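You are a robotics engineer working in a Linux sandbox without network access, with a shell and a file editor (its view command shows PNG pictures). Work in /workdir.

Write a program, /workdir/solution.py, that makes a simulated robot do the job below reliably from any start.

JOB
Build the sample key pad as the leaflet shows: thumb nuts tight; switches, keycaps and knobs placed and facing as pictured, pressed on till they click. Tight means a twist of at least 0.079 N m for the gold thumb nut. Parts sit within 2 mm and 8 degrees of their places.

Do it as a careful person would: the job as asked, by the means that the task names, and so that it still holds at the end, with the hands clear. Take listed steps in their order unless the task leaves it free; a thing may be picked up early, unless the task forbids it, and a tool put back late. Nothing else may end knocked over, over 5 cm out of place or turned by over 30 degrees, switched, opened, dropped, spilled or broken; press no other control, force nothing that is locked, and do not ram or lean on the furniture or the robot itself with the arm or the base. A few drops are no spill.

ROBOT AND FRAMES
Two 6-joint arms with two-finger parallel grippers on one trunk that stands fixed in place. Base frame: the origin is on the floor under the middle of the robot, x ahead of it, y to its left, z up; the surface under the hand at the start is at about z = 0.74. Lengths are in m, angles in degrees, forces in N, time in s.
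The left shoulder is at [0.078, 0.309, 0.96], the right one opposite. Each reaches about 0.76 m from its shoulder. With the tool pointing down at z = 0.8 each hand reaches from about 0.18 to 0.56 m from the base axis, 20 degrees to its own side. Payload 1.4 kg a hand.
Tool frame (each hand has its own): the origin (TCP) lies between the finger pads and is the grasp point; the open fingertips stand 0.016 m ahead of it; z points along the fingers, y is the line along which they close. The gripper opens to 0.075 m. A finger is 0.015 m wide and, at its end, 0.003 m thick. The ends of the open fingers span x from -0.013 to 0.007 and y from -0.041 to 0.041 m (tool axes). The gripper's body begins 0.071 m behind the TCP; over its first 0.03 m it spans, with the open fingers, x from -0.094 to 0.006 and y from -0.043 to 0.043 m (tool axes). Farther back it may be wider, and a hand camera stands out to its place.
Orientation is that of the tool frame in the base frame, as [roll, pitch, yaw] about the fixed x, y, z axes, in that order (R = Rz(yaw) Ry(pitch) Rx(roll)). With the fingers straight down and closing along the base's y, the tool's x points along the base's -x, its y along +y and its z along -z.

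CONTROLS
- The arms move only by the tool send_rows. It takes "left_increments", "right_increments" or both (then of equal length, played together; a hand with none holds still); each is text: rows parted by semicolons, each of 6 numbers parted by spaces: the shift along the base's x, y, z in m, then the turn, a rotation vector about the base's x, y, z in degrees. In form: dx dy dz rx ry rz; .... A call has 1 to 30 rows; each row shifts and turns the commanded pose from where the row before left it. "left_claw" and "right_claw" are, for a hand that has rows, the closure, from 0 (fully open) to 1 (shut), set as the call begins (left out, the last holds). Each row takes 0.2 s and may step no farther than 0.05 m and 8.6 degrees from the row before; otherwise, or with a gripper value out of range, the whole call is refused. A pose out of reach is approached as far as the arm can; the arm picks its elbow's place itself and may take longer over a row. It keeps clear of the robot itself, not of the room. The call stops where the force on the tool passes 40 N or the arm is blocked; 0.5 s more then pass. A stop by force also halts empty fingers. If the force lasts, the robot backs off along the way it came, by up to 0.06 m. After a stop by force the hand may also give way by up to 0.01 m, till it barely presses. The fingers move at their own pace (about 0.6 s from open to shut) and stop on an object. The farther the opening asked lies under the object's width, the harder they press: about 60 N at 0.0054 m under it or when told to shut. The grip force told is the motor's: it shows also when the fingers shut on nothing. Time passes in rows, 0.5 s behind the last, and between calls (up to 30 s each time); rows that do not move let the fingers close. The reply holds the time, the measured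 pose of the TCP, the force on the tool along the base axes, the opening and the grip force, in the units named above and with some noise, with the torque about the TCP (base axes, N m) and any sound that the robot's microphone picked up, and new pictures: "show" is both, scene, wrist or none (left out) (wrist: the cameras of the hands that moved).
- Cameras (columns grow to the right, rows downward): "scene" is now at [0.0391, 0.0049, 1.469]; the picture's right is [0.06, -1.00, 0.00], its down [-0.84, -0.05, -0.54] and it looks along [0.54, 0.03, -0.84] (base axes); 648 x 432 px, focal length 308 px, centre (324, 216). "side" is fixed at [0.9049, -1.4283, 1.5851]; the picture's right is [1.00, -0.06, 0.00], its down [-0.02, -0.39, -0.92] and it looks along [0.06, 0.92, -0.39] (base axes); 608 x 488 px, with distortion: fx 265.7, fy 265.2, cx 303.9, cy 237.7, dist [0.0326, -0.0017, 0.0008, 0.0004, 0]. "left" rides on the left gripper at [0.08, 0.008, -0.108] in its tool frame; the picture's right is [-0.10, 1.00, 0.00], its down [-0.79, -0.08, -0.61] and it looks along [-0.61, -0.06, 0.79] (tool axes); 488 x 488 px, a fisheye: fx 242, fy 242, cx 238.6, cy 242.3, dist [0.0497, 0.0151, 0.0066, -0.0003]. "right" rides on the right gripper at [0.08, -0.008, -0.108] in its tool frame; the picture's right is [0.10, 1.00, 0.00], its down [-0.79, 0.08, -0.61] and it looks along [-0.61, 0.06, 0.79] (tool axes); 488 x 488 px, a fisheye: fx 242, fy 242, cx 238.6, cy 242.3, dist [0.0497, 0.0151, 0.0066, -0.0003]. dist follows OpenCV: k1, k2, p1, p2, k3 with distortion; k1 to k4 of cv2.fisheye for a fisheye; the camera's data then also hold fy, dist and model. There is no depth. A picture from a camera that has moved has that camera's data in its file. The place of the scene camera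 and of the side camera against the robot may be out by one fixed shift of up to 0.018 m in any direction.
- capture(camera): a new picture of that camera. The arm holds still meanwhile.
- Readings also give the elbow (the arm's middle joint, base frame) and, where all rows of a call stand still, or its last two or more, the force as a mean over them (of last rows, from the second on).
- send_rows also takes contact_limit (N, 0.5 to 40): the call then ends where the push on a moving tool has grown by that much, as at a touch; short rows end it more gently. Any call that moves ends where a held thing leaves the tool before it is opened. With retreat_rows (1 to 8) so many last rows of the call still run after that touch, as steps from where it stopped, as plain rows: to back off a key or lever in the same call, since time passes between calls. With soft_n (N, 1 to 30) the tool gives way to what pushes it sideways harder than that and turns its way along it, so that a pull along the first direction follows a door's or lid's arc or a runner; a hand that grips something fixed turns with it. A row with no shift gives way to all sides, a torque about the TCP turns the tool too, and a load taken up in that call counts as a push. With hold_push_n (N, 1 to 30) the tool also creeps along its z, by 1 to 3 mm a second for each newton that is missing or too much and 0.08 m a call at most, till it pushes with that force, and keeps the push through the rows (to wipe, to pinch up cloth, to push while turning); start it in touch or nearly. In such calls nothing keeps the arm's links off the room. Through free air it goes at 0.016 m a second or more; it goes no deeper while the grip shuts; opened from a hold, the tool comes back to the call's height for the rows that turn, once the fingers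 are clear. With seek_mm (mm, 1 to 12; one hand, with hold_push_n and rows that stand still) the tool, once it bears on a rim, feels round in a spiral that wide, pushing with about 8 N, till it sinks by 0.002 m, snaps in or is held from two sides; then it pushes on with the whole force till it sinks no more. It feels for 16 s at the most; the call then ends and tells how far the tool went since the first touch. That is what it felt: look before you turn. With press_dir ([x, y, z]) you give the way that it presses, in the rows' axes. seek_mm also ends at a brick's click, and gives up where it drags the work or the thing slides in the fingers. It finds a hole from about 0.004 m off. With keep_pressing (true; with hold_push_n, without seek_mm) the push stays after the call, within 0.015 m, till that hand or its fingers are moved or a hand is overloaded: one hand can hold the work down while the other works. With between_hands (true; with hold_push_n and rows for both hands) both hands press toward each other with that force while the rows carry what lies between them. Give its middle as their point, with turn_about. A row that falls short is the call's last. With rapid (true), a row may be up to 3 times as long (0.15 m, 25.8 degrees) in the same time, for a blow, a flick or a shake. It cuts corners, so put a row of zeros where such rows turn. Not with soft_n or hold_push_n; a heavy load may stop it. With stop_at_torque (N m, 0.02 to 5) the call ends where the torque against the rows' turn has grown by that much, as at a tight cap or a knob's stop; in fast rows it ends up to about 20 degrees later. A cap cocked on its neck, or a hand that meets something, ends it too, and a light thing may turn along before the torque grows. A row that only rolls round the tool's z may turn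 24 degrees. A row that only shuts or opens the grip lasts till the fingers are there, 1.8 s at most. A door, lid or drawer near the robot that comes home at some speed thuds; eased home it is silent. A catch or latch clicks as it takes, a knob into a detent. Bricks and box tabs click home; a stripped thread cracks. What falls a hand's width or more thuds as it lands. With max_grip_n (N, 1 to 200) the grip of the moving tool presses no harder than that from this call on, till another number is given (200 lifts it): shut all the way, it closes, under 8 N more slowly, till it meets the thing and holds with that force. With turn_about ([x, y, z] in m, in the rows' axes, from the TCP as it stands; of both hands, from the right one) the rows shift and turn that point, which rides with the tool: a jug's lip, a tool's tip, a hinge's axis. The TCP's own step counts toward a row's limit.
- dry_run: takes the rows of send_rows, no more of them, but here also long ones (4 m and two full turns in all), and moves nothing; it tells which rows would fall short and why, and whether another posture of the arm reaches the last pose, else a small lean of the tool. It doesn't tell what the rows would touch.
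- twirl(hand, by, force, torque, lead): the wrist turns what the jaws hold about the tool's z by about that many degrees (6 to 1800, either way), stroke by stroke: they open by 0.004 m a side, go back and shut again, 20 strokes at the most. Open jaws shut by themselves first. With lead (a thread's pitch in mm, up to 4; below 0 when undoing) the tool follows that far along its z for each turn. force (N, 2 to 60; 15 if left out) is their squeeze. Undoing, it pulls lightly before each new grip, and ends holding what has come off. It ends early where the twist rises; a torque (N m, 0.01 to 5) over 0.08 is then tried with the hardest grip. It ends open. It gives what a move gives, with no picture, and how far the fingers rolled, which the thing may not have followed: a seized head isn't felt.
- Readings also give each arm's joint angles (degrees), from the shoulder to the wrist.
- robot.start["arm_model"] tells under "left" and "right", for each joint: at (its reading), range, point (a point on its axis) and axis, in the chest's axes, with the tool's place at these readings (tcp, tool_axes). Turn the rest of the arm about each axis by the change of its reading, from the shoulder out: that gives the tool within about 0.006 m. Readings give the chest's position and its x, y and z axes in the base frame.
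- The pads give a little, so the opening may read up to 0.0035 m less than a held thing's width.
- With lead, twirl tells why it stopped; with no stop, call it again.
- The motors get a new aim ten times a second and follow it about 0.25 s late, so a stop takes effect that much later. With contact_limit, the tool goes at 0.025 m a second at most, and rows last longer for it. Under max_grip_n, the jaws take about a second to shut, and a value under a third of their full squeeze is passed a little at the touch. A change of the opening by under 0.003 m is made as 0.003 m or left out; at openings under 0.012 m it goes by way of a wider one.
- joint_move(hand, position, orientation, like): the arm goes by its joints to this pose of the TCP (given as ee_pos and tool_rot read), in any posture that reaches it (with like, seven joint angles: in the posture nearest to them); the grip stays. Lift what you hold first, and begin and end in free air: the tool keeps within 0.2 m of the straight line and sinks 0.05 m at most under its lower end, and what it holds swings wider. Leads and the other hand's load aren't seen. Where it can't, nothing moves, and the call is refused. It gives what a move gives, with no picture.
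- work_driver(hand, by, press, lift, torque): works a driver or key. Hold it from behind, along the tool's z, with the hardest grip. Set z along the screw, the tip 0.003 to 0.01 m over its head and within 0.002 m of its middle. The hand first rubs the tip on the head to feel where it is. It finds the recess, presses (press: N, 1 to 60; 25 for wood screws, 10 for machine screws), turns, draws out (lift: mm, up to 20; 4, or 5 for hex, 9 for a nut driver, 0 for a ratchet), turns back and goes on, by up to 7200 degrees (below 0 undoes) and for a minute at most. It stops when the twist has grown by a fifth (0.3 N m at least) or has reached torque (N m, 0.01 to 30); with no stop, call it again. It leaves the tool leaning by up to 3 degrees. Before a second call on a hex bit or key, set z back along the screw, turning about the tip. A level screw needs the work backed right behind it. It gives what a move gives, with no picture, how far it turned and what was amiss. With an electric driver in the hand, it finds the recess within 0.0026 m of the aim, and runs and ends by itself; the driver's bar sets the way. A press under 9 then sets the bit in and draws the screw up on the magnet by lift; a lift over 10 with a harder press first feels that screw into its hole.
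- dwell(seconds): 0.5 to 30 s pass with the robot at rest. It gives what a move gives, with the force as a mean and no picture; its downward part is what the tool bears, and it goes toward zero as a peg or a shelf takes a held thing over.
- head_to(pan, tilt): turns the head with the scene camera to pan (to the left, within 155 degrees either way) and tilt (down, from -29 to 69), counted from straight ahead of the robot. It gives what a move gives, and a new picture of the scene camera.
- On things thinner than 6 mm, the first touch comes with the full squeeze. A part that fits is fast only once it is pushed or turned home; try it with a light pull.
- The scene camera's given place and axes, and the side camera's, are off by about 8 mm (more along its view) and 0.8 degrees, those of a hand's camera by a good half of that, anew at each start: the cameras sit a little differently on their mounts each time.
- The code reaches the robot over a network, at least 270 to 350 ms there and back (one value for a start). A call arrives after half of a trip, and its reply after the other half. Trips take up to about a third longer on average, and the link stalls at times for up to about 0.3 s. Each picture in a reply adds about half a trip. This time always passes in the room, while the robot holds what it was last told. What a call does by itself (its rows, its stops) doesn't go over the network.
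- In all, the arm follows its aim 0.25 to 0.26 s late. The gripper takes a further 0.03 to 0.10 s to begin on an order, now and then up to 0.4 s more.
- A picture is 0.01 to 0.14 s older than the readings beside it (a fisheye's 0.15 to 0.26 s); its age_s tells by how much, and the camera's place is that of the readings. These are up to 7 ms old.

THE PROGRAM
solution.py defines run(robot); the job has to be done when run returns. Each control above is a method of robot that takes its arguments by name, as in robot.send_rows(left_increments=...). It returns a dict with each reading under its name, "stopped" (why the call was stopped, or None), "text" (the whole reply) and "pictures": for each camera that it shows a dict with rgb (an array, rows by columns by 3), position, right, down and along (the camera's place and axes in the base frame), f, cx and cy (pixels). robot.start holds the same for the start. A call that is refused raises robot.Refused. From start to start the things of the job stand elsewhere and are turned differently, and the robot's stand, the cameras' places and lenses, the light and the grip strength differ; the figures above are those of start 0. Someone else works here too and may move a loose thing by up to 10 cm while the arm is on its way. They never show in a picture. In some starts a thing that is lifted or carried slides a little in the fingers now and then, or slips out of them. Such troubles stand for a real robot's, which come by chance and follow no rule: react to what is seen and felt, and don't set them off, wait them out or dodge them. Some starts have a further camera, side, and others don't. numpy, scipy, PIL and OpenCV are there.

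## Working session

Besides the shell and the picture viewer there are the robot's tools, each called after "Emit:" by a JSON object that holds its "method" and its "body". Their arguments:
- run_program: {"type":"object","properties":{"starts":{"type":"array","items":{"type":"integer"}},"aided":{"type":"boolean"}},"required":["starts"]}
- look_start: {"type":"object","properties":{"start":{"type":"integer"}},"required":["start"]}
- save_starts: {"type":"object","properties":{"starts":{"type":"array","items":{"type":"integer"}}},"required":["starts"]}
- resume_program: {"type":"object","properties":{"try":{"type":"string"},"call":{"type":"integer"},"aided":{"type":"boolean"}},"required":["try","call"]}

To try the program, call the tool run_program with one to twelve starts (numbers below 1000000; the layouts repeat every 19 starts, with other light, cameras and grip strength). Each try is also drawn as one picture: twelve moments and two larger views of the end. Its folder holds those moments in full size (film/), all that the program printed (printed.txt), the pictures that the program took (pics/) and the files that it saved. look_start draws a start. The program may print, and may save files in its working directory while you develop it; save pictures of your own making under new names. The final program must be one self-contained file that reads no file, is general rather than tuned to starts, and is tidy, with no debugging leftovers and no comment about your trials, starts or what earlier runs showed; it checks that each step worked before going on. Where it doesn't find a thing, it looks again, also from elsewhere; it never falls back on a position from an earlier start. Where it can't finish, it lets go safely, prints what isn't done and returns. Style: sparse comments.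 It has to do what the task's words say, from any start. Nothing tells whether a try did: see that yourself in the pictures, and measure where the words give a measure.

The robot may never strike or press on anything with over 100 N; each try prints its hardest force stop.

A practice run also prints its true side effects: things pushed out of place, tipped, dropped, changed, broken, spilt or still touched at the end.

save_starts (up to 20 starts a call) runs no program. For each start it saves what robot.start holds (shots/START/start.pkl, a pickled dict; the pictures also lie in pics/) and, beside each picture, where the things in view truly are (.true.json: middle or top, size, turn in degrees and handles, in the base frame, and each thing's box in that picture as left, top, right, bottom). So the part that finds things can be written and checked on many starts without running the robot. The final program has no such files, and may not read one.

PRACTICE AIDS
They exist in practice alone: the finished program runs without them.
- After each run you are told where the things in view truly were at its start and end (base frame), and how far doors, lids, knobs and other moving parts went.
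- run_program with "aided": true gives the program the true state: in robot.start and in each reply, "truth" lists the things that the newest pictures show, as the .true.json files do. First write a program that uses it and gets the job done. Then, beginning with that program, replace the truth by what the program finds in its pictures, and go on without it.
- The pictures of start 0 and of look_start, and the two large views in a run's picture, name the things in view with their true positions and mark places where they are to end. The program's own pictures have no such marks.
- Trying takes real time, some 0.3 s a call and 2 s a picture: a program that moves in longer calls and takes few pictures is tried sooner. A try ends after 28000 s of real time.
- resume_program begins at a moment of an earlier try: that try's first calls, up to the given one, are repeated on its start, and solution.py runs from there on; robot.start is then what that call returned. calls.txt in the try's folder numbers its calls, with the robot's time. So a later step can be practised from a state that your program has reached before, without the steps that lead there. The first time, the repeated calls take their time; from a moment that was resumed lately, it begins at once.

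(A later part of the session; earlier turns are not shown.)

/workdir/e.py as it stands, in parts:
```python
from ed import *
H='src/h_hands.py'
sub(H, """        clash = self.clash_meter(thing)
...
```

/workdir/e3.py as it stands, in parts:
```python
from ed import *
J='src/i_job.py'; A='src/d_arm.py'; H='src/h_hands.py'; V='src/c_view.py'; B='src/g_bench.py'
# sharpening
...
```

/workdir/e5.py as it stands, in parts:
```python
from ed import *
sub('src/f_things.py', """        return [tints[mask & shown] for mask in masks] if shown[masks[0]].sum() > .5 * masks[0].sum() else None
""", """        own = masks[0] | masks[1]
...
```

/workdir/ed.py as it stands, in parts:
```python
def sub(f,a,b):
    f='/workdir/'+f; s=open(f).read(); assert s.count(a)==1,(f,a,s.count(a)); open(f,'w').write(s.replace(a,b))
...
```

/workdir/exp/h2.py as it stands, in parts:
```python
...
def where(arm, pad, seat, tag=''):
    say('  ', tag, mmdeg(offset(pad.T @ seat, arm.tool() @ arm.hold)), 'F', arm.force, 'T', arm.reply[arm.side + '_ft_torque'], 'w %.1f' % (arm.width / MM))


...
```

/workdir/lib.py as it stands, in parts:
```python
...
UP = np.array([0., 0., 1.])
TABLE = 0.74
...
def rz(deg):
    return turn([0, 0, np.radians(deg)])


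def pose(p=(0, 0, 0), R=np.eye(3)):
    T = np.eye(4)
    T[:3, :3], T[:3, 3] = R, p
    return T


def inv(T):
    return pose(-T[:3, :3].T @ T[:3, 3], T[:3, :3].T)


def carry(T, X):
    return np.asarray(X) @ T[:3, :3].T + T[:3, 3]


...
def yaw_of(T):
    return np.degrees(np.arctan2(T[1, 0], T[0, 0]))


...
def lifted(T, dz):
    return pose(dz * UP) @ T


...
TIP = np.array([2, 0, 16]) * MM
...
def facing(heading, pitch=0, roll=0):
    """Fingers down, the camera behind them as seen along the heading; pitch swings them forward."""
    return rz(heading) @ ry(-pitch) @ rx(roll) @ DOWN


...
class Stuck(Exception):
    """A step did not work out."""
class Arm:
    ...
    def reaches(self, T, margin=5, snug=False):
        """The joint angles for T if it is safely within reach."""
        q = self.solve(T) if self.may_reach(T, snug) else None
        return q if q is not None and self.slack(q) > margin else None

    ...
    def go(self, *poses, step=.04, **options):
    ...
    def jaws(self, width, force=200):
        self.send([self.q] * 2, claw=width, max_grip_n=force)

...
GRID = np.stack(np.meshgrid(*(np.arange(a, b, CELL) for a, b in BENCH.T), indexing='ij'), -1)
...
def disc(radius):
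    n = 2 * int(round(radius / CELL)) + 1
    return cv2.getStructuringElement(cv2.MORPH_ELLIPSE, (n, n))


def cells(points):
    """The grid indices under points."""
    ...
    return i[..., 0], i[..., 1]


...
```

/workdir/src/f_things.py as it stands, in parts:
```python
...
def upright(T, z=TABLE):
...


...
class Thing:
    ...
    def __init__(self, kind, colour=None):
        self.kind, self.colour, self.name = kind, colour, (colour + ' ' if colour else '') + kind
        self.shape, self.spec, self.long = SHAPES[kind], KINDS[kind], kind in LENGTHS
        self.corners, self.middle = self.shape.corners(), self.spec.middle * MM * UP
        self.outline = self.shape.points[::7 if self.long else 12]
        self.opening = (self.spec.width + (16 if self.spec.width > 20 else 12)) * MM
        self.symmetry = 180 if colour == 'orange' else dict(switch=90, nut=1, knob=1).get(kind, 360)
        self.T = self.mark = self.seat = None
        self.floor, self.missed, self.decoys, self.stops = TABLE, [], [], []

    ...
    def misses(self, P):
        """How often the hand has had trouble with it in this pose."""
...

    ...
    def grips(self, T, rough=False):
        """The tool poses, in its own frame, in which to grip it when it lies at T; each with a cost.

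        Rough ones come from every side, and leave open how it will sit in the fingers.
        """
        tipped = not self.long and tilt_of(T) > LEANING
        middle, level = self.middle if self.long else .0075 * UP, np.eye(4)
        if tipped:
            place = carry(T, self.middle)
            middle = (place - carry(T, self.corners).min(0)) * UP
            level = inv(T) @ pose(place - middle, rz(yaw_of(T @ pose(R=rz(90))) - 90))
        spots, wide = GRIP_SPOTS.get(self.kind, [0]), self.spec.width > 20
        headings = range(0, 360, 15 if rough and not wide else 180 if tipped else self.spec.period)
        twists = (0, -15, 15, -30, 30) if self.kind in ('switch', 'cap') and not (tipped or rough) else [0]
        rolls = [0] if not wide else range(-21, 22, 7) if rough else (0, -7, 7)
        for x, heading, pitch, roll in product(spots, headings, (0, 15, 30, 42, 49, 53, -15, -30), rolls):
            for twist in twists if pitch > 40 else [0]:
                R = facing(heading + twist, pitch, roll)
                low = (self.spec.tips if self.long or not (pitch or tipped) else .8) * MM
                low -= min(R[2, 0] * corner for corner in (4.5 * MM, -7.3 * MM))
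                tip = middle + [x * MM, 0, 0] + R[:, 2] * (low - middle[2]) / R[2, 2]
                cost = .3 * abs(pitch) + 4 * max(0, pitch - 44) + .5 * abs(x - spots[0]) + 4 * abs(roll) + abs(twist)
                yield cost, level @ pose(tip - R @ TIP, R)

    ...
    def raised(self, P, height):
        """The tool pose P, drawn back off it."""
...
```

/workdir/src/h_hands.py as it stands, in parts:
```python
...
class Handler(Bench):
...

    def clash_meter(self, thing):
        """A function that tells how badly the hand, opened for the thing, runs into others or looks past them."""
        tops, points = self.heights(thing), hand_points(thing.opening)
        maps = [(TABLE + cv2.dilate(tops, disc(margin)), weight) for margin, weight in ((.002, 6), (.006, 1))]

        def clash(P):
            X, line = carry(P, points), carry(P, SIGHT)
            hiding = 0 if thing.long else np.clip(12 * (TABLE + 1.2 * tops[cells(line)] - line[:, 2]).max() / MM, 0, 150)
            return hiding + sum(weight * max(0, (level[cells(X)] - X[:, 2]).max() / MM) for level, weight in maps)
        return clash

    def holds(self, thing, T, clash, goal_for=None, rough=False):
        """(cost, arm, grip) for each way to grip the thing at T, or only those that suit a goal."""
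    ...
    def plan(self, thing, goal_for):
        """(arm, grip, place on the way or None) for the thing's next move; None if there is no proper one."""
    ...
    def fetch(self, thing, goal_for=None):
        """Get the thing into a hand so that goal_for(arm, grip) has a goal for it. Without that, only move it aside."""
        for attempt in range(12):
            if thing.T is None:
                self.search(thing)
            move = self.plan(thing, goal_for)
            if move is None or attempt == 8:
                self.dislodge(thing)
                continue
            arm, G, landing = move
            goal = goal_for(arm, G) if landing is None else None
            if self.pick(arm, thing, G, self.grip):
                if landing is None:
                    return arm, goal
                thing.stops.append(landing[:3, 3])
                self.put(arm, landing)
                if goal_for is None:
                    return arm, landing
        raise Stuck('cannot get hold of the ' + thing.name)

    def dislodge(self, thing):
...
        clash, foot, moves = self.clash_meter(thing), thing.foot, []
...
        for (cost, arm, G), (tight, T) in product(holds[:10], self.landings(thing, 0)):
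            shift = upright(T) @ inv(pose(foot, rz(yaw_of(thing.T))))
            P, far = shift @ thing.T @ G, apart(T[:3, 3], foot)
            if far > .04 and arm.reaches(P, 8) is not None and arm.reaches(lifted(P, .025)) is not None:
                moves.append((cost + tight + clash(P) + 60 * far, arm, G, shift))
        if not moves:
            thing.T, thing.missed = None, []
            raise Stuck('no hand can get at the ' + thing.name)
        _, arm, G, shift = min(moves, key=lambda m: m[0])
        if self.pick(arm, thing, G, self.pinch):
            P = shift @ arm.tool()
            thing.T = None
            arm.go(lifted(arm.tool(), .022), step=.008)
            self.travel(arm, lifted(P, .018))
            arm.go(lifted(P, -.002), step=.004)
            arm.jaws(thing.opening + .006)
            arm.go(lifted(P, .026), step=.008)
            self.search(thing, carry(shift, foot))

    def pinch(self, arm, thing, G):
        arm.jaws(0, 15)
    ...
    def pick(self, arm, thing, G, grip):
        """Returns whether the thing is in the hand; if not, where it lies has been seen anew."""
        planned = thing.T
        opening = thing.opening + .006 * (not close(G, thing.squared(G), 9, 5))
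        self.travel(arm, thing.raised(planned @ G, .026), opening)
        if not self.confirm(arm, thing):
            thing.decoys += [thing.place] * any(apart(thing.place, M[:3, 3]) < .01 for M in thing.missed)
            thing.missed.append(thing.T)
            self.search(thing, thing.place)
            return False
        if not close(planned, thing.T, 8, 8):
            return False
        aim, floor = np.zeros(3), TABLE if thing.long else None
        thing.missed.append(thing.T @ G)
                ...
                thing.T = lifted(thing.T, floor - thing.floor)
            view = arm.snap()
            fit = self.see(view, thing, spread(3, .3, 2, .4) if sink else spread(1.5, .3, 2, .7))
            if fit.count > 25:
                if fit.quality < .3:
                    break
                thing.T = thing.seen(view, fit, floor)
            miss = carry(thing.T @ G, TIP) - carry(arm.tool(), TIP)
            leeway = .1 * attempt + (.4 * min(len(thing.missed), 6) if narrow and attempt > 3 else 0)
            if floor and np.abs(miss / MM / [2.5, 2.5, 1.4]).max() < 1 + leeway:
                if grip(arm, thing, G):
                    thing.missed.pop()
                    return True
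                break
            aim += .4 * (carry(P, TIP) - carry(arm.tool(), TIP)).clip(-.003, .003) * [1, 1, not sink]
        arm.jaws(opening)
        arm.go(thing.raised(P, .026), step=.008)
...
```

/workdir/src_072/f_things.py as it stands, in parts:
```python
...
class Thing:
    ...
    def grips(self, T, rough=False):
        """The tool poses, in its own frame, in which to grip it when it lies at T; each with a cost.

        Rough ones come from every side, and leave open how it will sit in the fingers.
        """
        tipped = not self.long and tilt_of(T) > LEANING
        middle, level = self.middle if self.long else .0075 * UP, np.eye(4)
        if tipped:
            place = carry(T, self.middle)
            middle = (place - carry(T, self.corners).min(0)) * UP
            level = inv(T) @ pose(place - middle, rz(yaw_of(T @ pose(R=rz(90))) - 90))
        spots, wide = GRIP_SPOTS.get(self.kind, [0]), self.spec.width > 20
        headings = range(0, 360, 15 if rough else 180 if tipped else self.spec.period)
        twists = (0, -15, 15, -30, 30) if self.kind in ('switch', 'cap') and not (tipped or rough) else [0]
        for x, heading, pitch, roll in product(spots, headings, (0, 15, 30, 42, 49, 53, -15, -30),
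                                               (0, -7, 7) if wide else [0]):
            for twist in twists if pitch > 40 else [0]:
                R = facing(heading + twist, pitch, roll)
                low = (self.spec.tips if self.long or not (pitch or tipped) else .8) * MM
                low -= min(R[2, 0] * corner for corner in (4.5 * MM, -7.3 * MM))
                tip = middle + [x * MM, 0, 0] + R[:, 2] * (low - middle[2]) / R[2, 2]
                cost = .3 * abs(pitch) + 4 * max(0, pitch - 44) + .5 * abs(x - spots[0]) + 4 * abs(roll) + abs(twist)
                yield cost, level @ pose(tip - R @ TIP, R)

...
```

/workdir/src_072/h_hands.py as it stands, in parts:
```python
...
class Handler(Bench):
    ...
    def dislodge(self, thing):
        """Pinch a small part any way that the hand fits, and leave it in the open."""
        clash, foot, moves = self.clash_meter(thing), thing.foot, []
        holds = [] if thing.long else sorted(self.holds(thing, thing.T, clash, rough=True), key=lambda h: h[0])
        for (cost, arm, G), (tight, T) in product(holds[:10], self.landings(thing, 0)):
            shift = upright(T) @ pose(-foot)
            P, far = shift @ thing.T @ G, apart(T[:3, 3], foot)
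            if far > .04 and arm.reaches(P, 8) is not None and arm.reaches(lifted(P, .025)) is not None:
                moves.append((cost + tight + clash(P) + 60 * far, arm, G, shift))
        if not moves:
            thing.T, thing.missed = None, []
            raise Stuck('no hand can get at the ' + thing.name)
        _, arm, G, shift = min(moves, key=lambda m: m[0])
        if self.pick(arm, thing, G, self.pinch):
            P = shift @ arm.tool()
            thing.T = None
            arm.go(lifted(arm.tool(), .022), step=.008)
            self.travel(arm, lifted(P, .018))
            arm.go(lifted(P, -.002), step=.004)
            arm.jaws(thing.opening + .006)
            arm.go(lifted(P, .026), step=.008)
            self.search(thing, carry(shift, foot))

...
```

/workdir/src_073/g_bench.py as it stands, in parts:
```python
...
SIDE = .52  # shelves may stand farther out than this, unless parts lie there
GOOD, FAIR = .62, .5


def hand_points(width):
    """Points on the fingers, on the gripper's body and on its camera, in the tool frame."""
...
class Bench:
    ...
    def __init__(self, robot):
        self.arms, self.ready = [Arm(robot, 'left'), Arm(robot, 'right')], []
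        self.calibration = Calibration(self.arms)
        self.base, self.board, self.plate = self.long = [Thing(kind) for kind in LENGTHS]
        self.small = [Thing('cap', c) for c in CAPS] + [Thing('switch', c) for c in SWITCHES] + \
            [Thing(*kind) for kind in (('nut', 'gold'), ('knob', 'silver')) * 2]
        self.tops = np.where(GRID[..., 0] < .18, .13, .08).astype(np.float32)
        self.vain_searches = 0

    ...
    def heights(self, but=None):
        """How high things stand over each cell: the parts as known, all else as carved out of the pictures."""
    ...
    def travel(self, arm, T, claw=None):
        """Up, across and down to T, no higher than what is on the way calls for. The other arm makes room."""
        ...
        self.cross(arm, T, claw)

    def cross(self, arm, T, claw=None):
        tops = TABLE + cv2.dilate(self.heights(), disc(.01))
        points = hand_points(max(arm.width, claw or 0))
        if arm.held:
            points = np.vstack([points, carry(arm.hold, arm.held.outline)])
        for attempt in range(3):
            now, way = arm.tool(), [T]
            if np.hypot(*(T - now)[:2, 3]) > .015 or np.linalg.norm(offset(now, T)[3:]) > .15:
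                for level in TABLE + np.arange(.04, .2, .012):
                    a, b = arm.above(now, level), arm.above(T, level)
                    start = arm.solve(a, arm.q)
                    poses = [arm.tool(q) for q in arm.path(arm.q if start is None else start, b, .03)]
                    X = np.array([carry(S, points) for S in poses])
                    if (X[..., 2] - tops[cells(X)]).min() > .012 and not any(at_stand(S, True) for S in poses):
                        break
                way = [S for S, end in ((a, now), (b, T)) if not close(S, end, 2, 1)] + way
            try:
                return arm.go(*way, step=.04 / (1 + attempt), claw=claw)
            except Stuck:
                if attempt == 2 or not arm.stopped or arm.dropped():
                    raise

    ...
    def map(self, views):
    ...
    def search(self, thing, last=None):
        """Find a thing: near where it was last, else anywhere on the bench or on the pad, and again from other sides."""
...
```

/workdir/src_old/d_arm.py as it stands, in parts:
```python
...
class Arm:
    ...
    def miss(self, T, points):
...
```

```bash
cd /workdir; export OMP_NUM_THREADS=1 OPENBLAS_NUM_THREADS=1; cat > x3.py <<'EOF'
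from ed import *
# the stand stays in the map for crossings
sub('src/g_bench.py','''        tops = TABLE + cv2.dilate(self.heights(), disc(.01))
''','''        tops = TABLE + cv2.dilate(np.maximum(self.heights(), STAND), disc(.01))
''')
sub('src/g_bench.py','''GOOD, FAIR = .62, .5
''','''STAND = np.float32(GRID[..., 0] < .17) * .13
GOOD, FAIR = .62, .5
''')
sub('src/g_bench.py','''np.where(GRID[..., 0] < .18, .13, .08).astype(np.float32)''','''np.where(GRID[..., 0] < .18, .13, .08).astype(np.float32)''')
# long parts are shoved, not pinched
sub('src/f_things.py','''        rolls = [0] if not wide else range(-21, 22, 7) if rough else (0, -7, 7)
''','''        rolls = (0, -7, 7) if wide else [0]
''')
sub('src/f_things.py','15 if rough and not wide else 180 if tipped','15 if rough else 180 if tipped')
sub('src/f_things.py','''self.decoys, self.stops = TABLE, [], [], []''','''self.decoys, self.stops, self.wedged = TABLE, [], [], [], False''')
sub('src/h_hands.py','''    def clash_meter(self, thing):
        """A function that tells how badly the hand, opened for the thing, runs into others or looks past them."""
        tops, points = self.heights(thing), hand_points(thing.opening)
''','''    def clash_meter(self, thing, shut=False):
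        """A function that tells how badly the hand, at the thing, runs into others or looks past them."""
        tops, points = self.heights(thing), hand_points(0 if shut else thing.opening)
''')
sub('src/h_hands.py','''            move = self.plan(thing, goal_for)
            if move is None or attempt == 8:
                self.dislodge(thing)
                continue
''','''            move = None if thing.wedged or attempt == 8 else self.plan(thing, goal_for)
            if move is None:
                thing.wedged = False
                if not (self.shove if thing.long else self.dislodge)(thing):
                    thing.T, thing.missed = None, []
                    raise Stuck('no hand can get at the ' + thing.name)
                continue
''')
sub('src/h_hands.py','''    def dislodge(self, thing):
        """Pinch a part any way that the hand fits, and leave it in the open."""
''','''    def shove(self, thing):
        """Push a long part, with shut fingers, to where it can be gripped. Returns whether there was a way to."""
        clash, shut, tops = self.clash_meter(thing), self.clash_meter(thing, True), self.heights(thing)
        T, moves = upright(thing.T), []
        for angle, far in product(range(0, 360, 90), (.04, .08, .12)):
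            way = T[:3, :3] @ rz(angle)[:, 0]
            there, gap = pose(far * way) @ T, .012
            later = min((h[0] for h in self.holds(thing, there, clash)), default=np.inf)
            ahead = [carry(pose(s * far * way) @ T, thing.outline * [1, .5, 1]) for s in (.5, 1)]
            later += 150 * (tops[cells(np.array(ahead))] > 0).any() + 200 * far
            behind = T[:3, 3] - way * ((thing.corners @ rz(angle)[:, 0]).max() + gap + .006) - .002 * UP
            leans = product(range(0, 360, 30), (0, -15, 15, 30), (0, -14, 14))
            for arm, (heading, pitch, roll) in product(self.ready, leans) if later < 250 else []:
                R = facing(heading, pitch, roll)
                poses = [pose(behind + s * (gap + far) * way - R @ TIP, R) for s in np.linspace(0, 1, 5)]
                if all(arm.reaches(P) is not None for P in poses[::4] + [lifted(P, .03) for P in poses[::4]]):
                    cost = later + max(map(shut, poses)) + .3 * (abs(pitch) + abs(roll))
                    moves.append((cost + 60 * thing.misses(poses[0]), arm, poses, there))
        if moves:
            _, arm, poses, there = min(moves, key=lambda m: m[0])
            thing.missed.append(poses[0])
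            self.travel(arm, lifted(poses[0], .03), 0)
            arm.jaws(0)
            thing.T = None
            arm.go(poses[0], step=.004)
            arm.go(*poses[1:], lifted(poses[-1], .03), step=.006)
            self.search(thing, there[:3, 3])
        return bool(moves)

    def dislodge(self, thing):
        """Pinch a small part any way that the hand fits and leave it in the open. Returns whether there was a way to."""
''')
sub('src/h_hands.py','shift = upright(T) @ inv(pose(foot, rz(yaw_of(thing.T))))','shift = upright(T) @ pose(-foot)')
sub('src/h_hands.py','''        if not moves:
            thing.T, thing.missed = None, []
            raise Stuck('no hand can get at the ' + thing.name)
        _, arm, G, shift''','''        if not moves:
            return False
        _, arm, G, shift''')
sub('src/h_hands.py','''            self.search(thing, carry(shift, foot))
''','''            self.search(thing, carry(shift, foot))
        return True
''')
sub('src/h_hands.py','''        self.travel(arm, thing.raised(planned @ G, .026), opening)
''','''        thing.missed.append(planned @ G)
        self.travel(arm, thing.raised(planned @ G, .026), opening)
        thing.missed.pop()
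''')
sub('src/h_hands.py','''            leeway = .1 * attempt''','''            thing.wedged = thing.long and attempt > 0 and miss[2] < -.007
            if thing.wedged:
                break
            leeway = .1 * attempt''')
EOF
python3 x3.py; cat exp/fresh275.py; sed -n 118,140p dev.py
```

```text
def main(robot):
    REC.start = pickle.load(open('/workdir/shots/275/start.pkl', 'rb'))
    job = Job(robot)
    for arm in job.arms:
        arm.read(robot.dwell(seconds=.5))
        arm.resync()
    job.get_bearings(job.arms[0])
    job.home = job.base.T
    job.reserved = footprint(carry(job.base.T, job.base.corners), .02)
    job.get_bearings(job.arms[1])
    red = job.small[4]
    seat = pose([KEYS[0] * MM, 0, MATES['switch'].home * MM])
    for _ in range(3):
        try:
            _recover(job)
            arm, seat2 = job.fetch(red, job.goal_finder(red, seat))
            say('GOT IT', arm.side)
            print('got it')
            break
        except Stuck:
            pass
    REC = Rec(robot)
    t0 = time.time()
    try:
        main(REC)
    except BaseException:
        say(traceback.format_exc())
        print(traceback.format_exc()[-600:])
    finally:
        print('calls', REC.n, 'pictures', len(VIEWS), 'sim', REC.t, 'MB', resource.getrusage(resource.RUSAGE_SELF).ru_maxrss // 1024, 'cpu', round(time.process_time()), 'real', round(time.time() - t0))
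        start = {k: v for k, v in robot.start.items()}
        pickle.dump((start, REC.log, VIEWS), open('log.pkl', 'wb'))
        pickle.dump(SENT, open('sent.pkl', 'wb'))
```

```bash
cd /workdir; export OMP_NUM_THREADS=1 OPENBLAS_NUM_THREADS=1; sh lib.sh; wc -l src/*.py; awk 'length>125{print FILENAME": "FNR}' src/*.py; diff -u src_073/h_hands.py src/h_hands.py; cat exp/fumble.py
```

```text
    91 src/a_geo.py
   180 src/b_shapes.py
   179 src/c_view.py
   308 src/d_arm.py
    60 src/e_world.py
   158 src/f_plan.py
   224 src/f_things.py
   322 src/g_bench.py
   299 src/h_hands.py
   396 src/i_job.py
     9 src/z_run.py
  2226 total
--- src_073/h_hands.py	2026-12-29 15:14:44.219719177 +0000
+++ src/h_hands.py	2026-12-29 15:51:14.393543400 +0000
@@ -30,9 +30,9 @@
         super().__init__(robot)
         self.reserved = np.zeros(GRID.shape[:2], bool)
 
-    def clash_meter(self, thing):
-        """A function that tells how badly the hand, opened for the thing, runs into others or looks past them."""
-        tops, points = self.heights(thing), hand_points(thing.opening)
+    def clash_meter(self, thing, shut=False):
+        """A function that tells how badly the hand, at the thing, runs into others or looks past them."""
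+        tops, points = self.heights(thing), hand_points(0 if shut else thing.opening)
         maps = [(TABLE + cv2.dilate(tops, disc(margin)), weight) for margin, weight in ((.002, 6), (.006, 1))]
 
         def clash(P):
@@ -112,9 +112,12 @@
         for attempt in range(12):
             if thing.T is None:
                 self.search(thing)
-            move = self.plan(thing, goal_for)
-            if move is None or attempt == 8:
-                self.dislodge(thing)
+            move = None if thing.wedged or attempt == 8 else self.plan(thing, goal_for)
+            if move is None:
+                thing.wedged = False
+                if not (self.shove if thing.long else self.dislodge)(thing):
+                    thing.T, thing.missed = None, []
+                    raise Stuck('no hand can get at the ' + thing.name)
                 continue
             arm, G, landing = move
             goal = goal_for(arm, G) if landing is None else None
@@ -127,18 +130,46 @@
                     return arm, landing
         raise Stuck('cannot get hold of the ' + thing.name)
 
+    def shove(self, thing):
+        """Push a long part, with shut fingers, to where it can be gripped. Returns whether there was a way to."""
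+        clash, shut, tops = self.clash_meter(thing), self.clash_meter(thing, True), self.heights(thing)
+        T, moves = upright(thing.T), []
+        for angle, far in product(range(0, 360, 90), (.04, .08, .12)):
+            way = T[:3, :3] @ rz(angle)[:, 0]
+            there, gap = pose(far * way) @ T, .012
+            later = min((h[0] for h in self.holds(thing, there, clash)), default=np.inf)
+            ahead = [carry(pose(s * far * way) @ T, thing.outline * [1, .5, 1]) for s in (.5, 1)]
+            later += 150 * (tops[cells(np.array(ahead))] > 0).any() + 200 * far
+            behind = T[:3, 3] - way * ((thing.corners @ rz(angle)[:, 0]).max() + gap + .006) - .002 * UP
+            leans = product(range(0, 360, 30), (0, -15, 15, 30), (0, -14, 14))
+            for arm, (heading, pitch, roll) in product(self.ready, leans) if later < 250 else []:
+                R = facing(heading, pitch, roll)
+                poses = [pose(behind + s * (gap + far) * way - R @ TIP, R) for s in np.linspace(0, 1, 5)]
+                if all(arm.reaches(P) is not None for P in poses[::4] + [lifted(P, .03) for P in poses[::4]]):
+                    cost = later + max(map(shut, poses)) + .3 * (abs(pitch) + abs(roll))
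+                    moves.append((cost + 60 * thing.misses(poses[0]), arm, poses, there))
+        if moves:
+            _, arm, poses, there = min(moves, key=lambda m: m[0])
+            thing.missed.append(poses[0])
+            self.travel(arm, lifted(poses[0], .03), 0)
+            arm.jaws(0)
+            thing.T = None
+            arm.go(poses[0], step=.004)
+            arm.go(*poses[1:], lifted(poses[-1], .03), step=.006)
+            self.search(thing, there[:3, 3])
+        return bool(moves)
+
     def dislodge(self, thing):
-        """Pinch a part any way that the hand fits, and leave it in the open."""
+        """Pinch a small part any way that the hand fits and leave it in the open. Returns whether there was a way to."""
         clash, foot, moves = self.clash_meter(thing), thing.foot, []
         holds = sorted(self.holds(thing, thing.T, clash, rough=True), key=lambda h: h[0])
         for (cost, arm, G), (tight, T) in product(holds[:10], self.landings(thing, 0)):
-            shift = upright(T) @ inv(pose(foot, rz(yaw_of(thing.T))))
+            shift = upright(T) @ pose(-foot)
             P, far = shift @ thing.T @ G, apart(T[:3, 3], foot)
             if far > .04 and arm.reaches(P, 8) is not None and arm.reaches(lifted(P, .025)) is not None:
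                 moves.append((cost + tight + clash(P) + 60 * far, arm, G, shift))
         if not moves:
-            thing.T, thing.missed = None, []
-            raise Stuck('no hand can get at the ' + thing.name)
+            return False
         _, arm, G, shift = min(moves, key=lambda m: m[0])
         if self.pick(arm, thing, G, self.pinch):
             P = shift @ arm.tool()
@@ -149,6 +180,7 @@
             arm.jaws(thing.opening + .006)
             arm.go(lifted(P, .026), step=.008)
             self.search(thing, carry(shift, foot))
+        return True
 
     def pinch(self, arm, thing, G):
         arm.jaws(0, 15)
@@ -158,7 +190,9 @@
         """Returns whether the thing is in the hand; if not, where it lies has been seen anew."""
         planned = thing.T
         opening = thing.opening + .006 * (not close(G, thing.squared(G), 9, 5))
+        thing.missed.append(planned @ G)
         self.travel(arm, thing.raised(planned @ G, .026), opening)
+        thing.missed.pop()
         if not self.confirm(arm, thing):
             thing.decoys += [thing.place] * any(apart(thing.place, M[:3, 3]) < .01 for M in thing.missed)
             thing.missed.append(thing.T)
@@ -184,6 +218,9 @@
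                     break
                 thing.T = thing.seen(view, fit, floor)
             miss = carry(thing.T @ G, TIP) - carry(arm.tool(), TIP)
+            thing.wedged = thing.long and attempt > 0 and miss[2] < -.007
+            if thing.wedged:
+                break
             leeway = .1 * attempt + (.4 * min(len(thing.missed), 6) if narrow and attempt > 3 else 0)
             if floor and np.abs(miss / MM / [2.5, 2.5, 1.4]).max() < 1 + leeway:
                 if grip(arm, thing, G):


DROPS = {}
T0 = time.time()
_say = say
_read = Arm.read


def capped(self, reply):
    if time.time() - T0 > 1750 or REC.t > 1300:
        say('TIME CAP')
        raise KeyboardInterrupt
    _read(self, reply)


Arm.read = capped


def rng_of(job):
    if not DROPS:
        rng = DROPS['rng'] = np.random.default_rng(int(abs(job.base.T).sum() * 1e7) % 99991)
        DROPS.update(board=int(rng.random() < .5), plate=2)
    return DROPS['rng']


def let_fall(job, arm, P):
    thing = arm.held
    job.travel(arm, P)
    arm.jaws(thing.opening + .01)
    arm.go(lifted(arm.tool(), .02), step=.008)
    arm.jaws(0)
    arm.snap()
    say('DROPPED', thing.name, true_of(thing), true_of(job.base))
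    raise Stuck('fumbled')


def fumble(job, arm, seat):
    rng, thing = rng_of(job), arm.held
    if not DROPS[thing.kind]:
        return
    DROPS[thing.kind] -= 1
    for _ in range(200):
        d = [rng.uniform(-.12, .12), rng.choice([-1, 1]) * rng.uniform(.02, .05), .05]
        P = job.base.T @ pose(d, rz(rng.uniform(-45, 45))) @ inv(arm.hold)
        if arm.reaches(P, 8) is not None and arm.reaches(lifted(P, .025)) is not None:
            let_fall(job, arm, P)


trace(Job, 'thread', before=fumble)


def main(robot):
    job = Job(robot)
    job.steps, rest = job.steps[:3], job.steps[3:]
    LAST[0] = None
    Job.recover = _recover
    try:
        job.build()
        say('CASE long', 'FAILED' if job.steps else 'OK', true_of(job.base), true_of(job.board), true_of(job.plate))
        print('long', 'FAILED' if job.steps else 'OK')
        rng = rng_of(job)
        for near in (True, False):
            kind, colour, x = rest[rng.integers(len(rest))]
            thing = next(t for t in job.small if (t.kind, t.colour) == (kind, colour))
            goal = job.goal_finder(thing, pose([x * MM, 0, MATES[kind].home * MM]))
            done = 0
            for attempt in range(5):
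                try:
                    job.recover()
                    arm, _ = job.fetch(thing, goal)
                    if done:
                        done = 2
                        job.recover()
                        break
                    for _ in range(400):
                        p = np.array([rng.uniform(.2, .24) if near else rng.uniform(.6, .67), rng.uniform(-.25, .25), TABLE + .04])
                        P = pose(p, facing(rng.uniform(-90, 90), -30 if near else 50))
                        if arm.reaches(P, 8) is not None and arm.reaches(lifted(P, .025)) is not None:
                            done = 1
                            let_fall(job, arm, P)
                except Stuck:
                    if job.vain_searches > 1:
                        break
            say('CASE small', thing.name, 'OK' if done == 2 else 'FAILED')
            print('small', 'OK' if done == 2 else 'FAILED')
    except KeyboardInterrupt:
        pass
```

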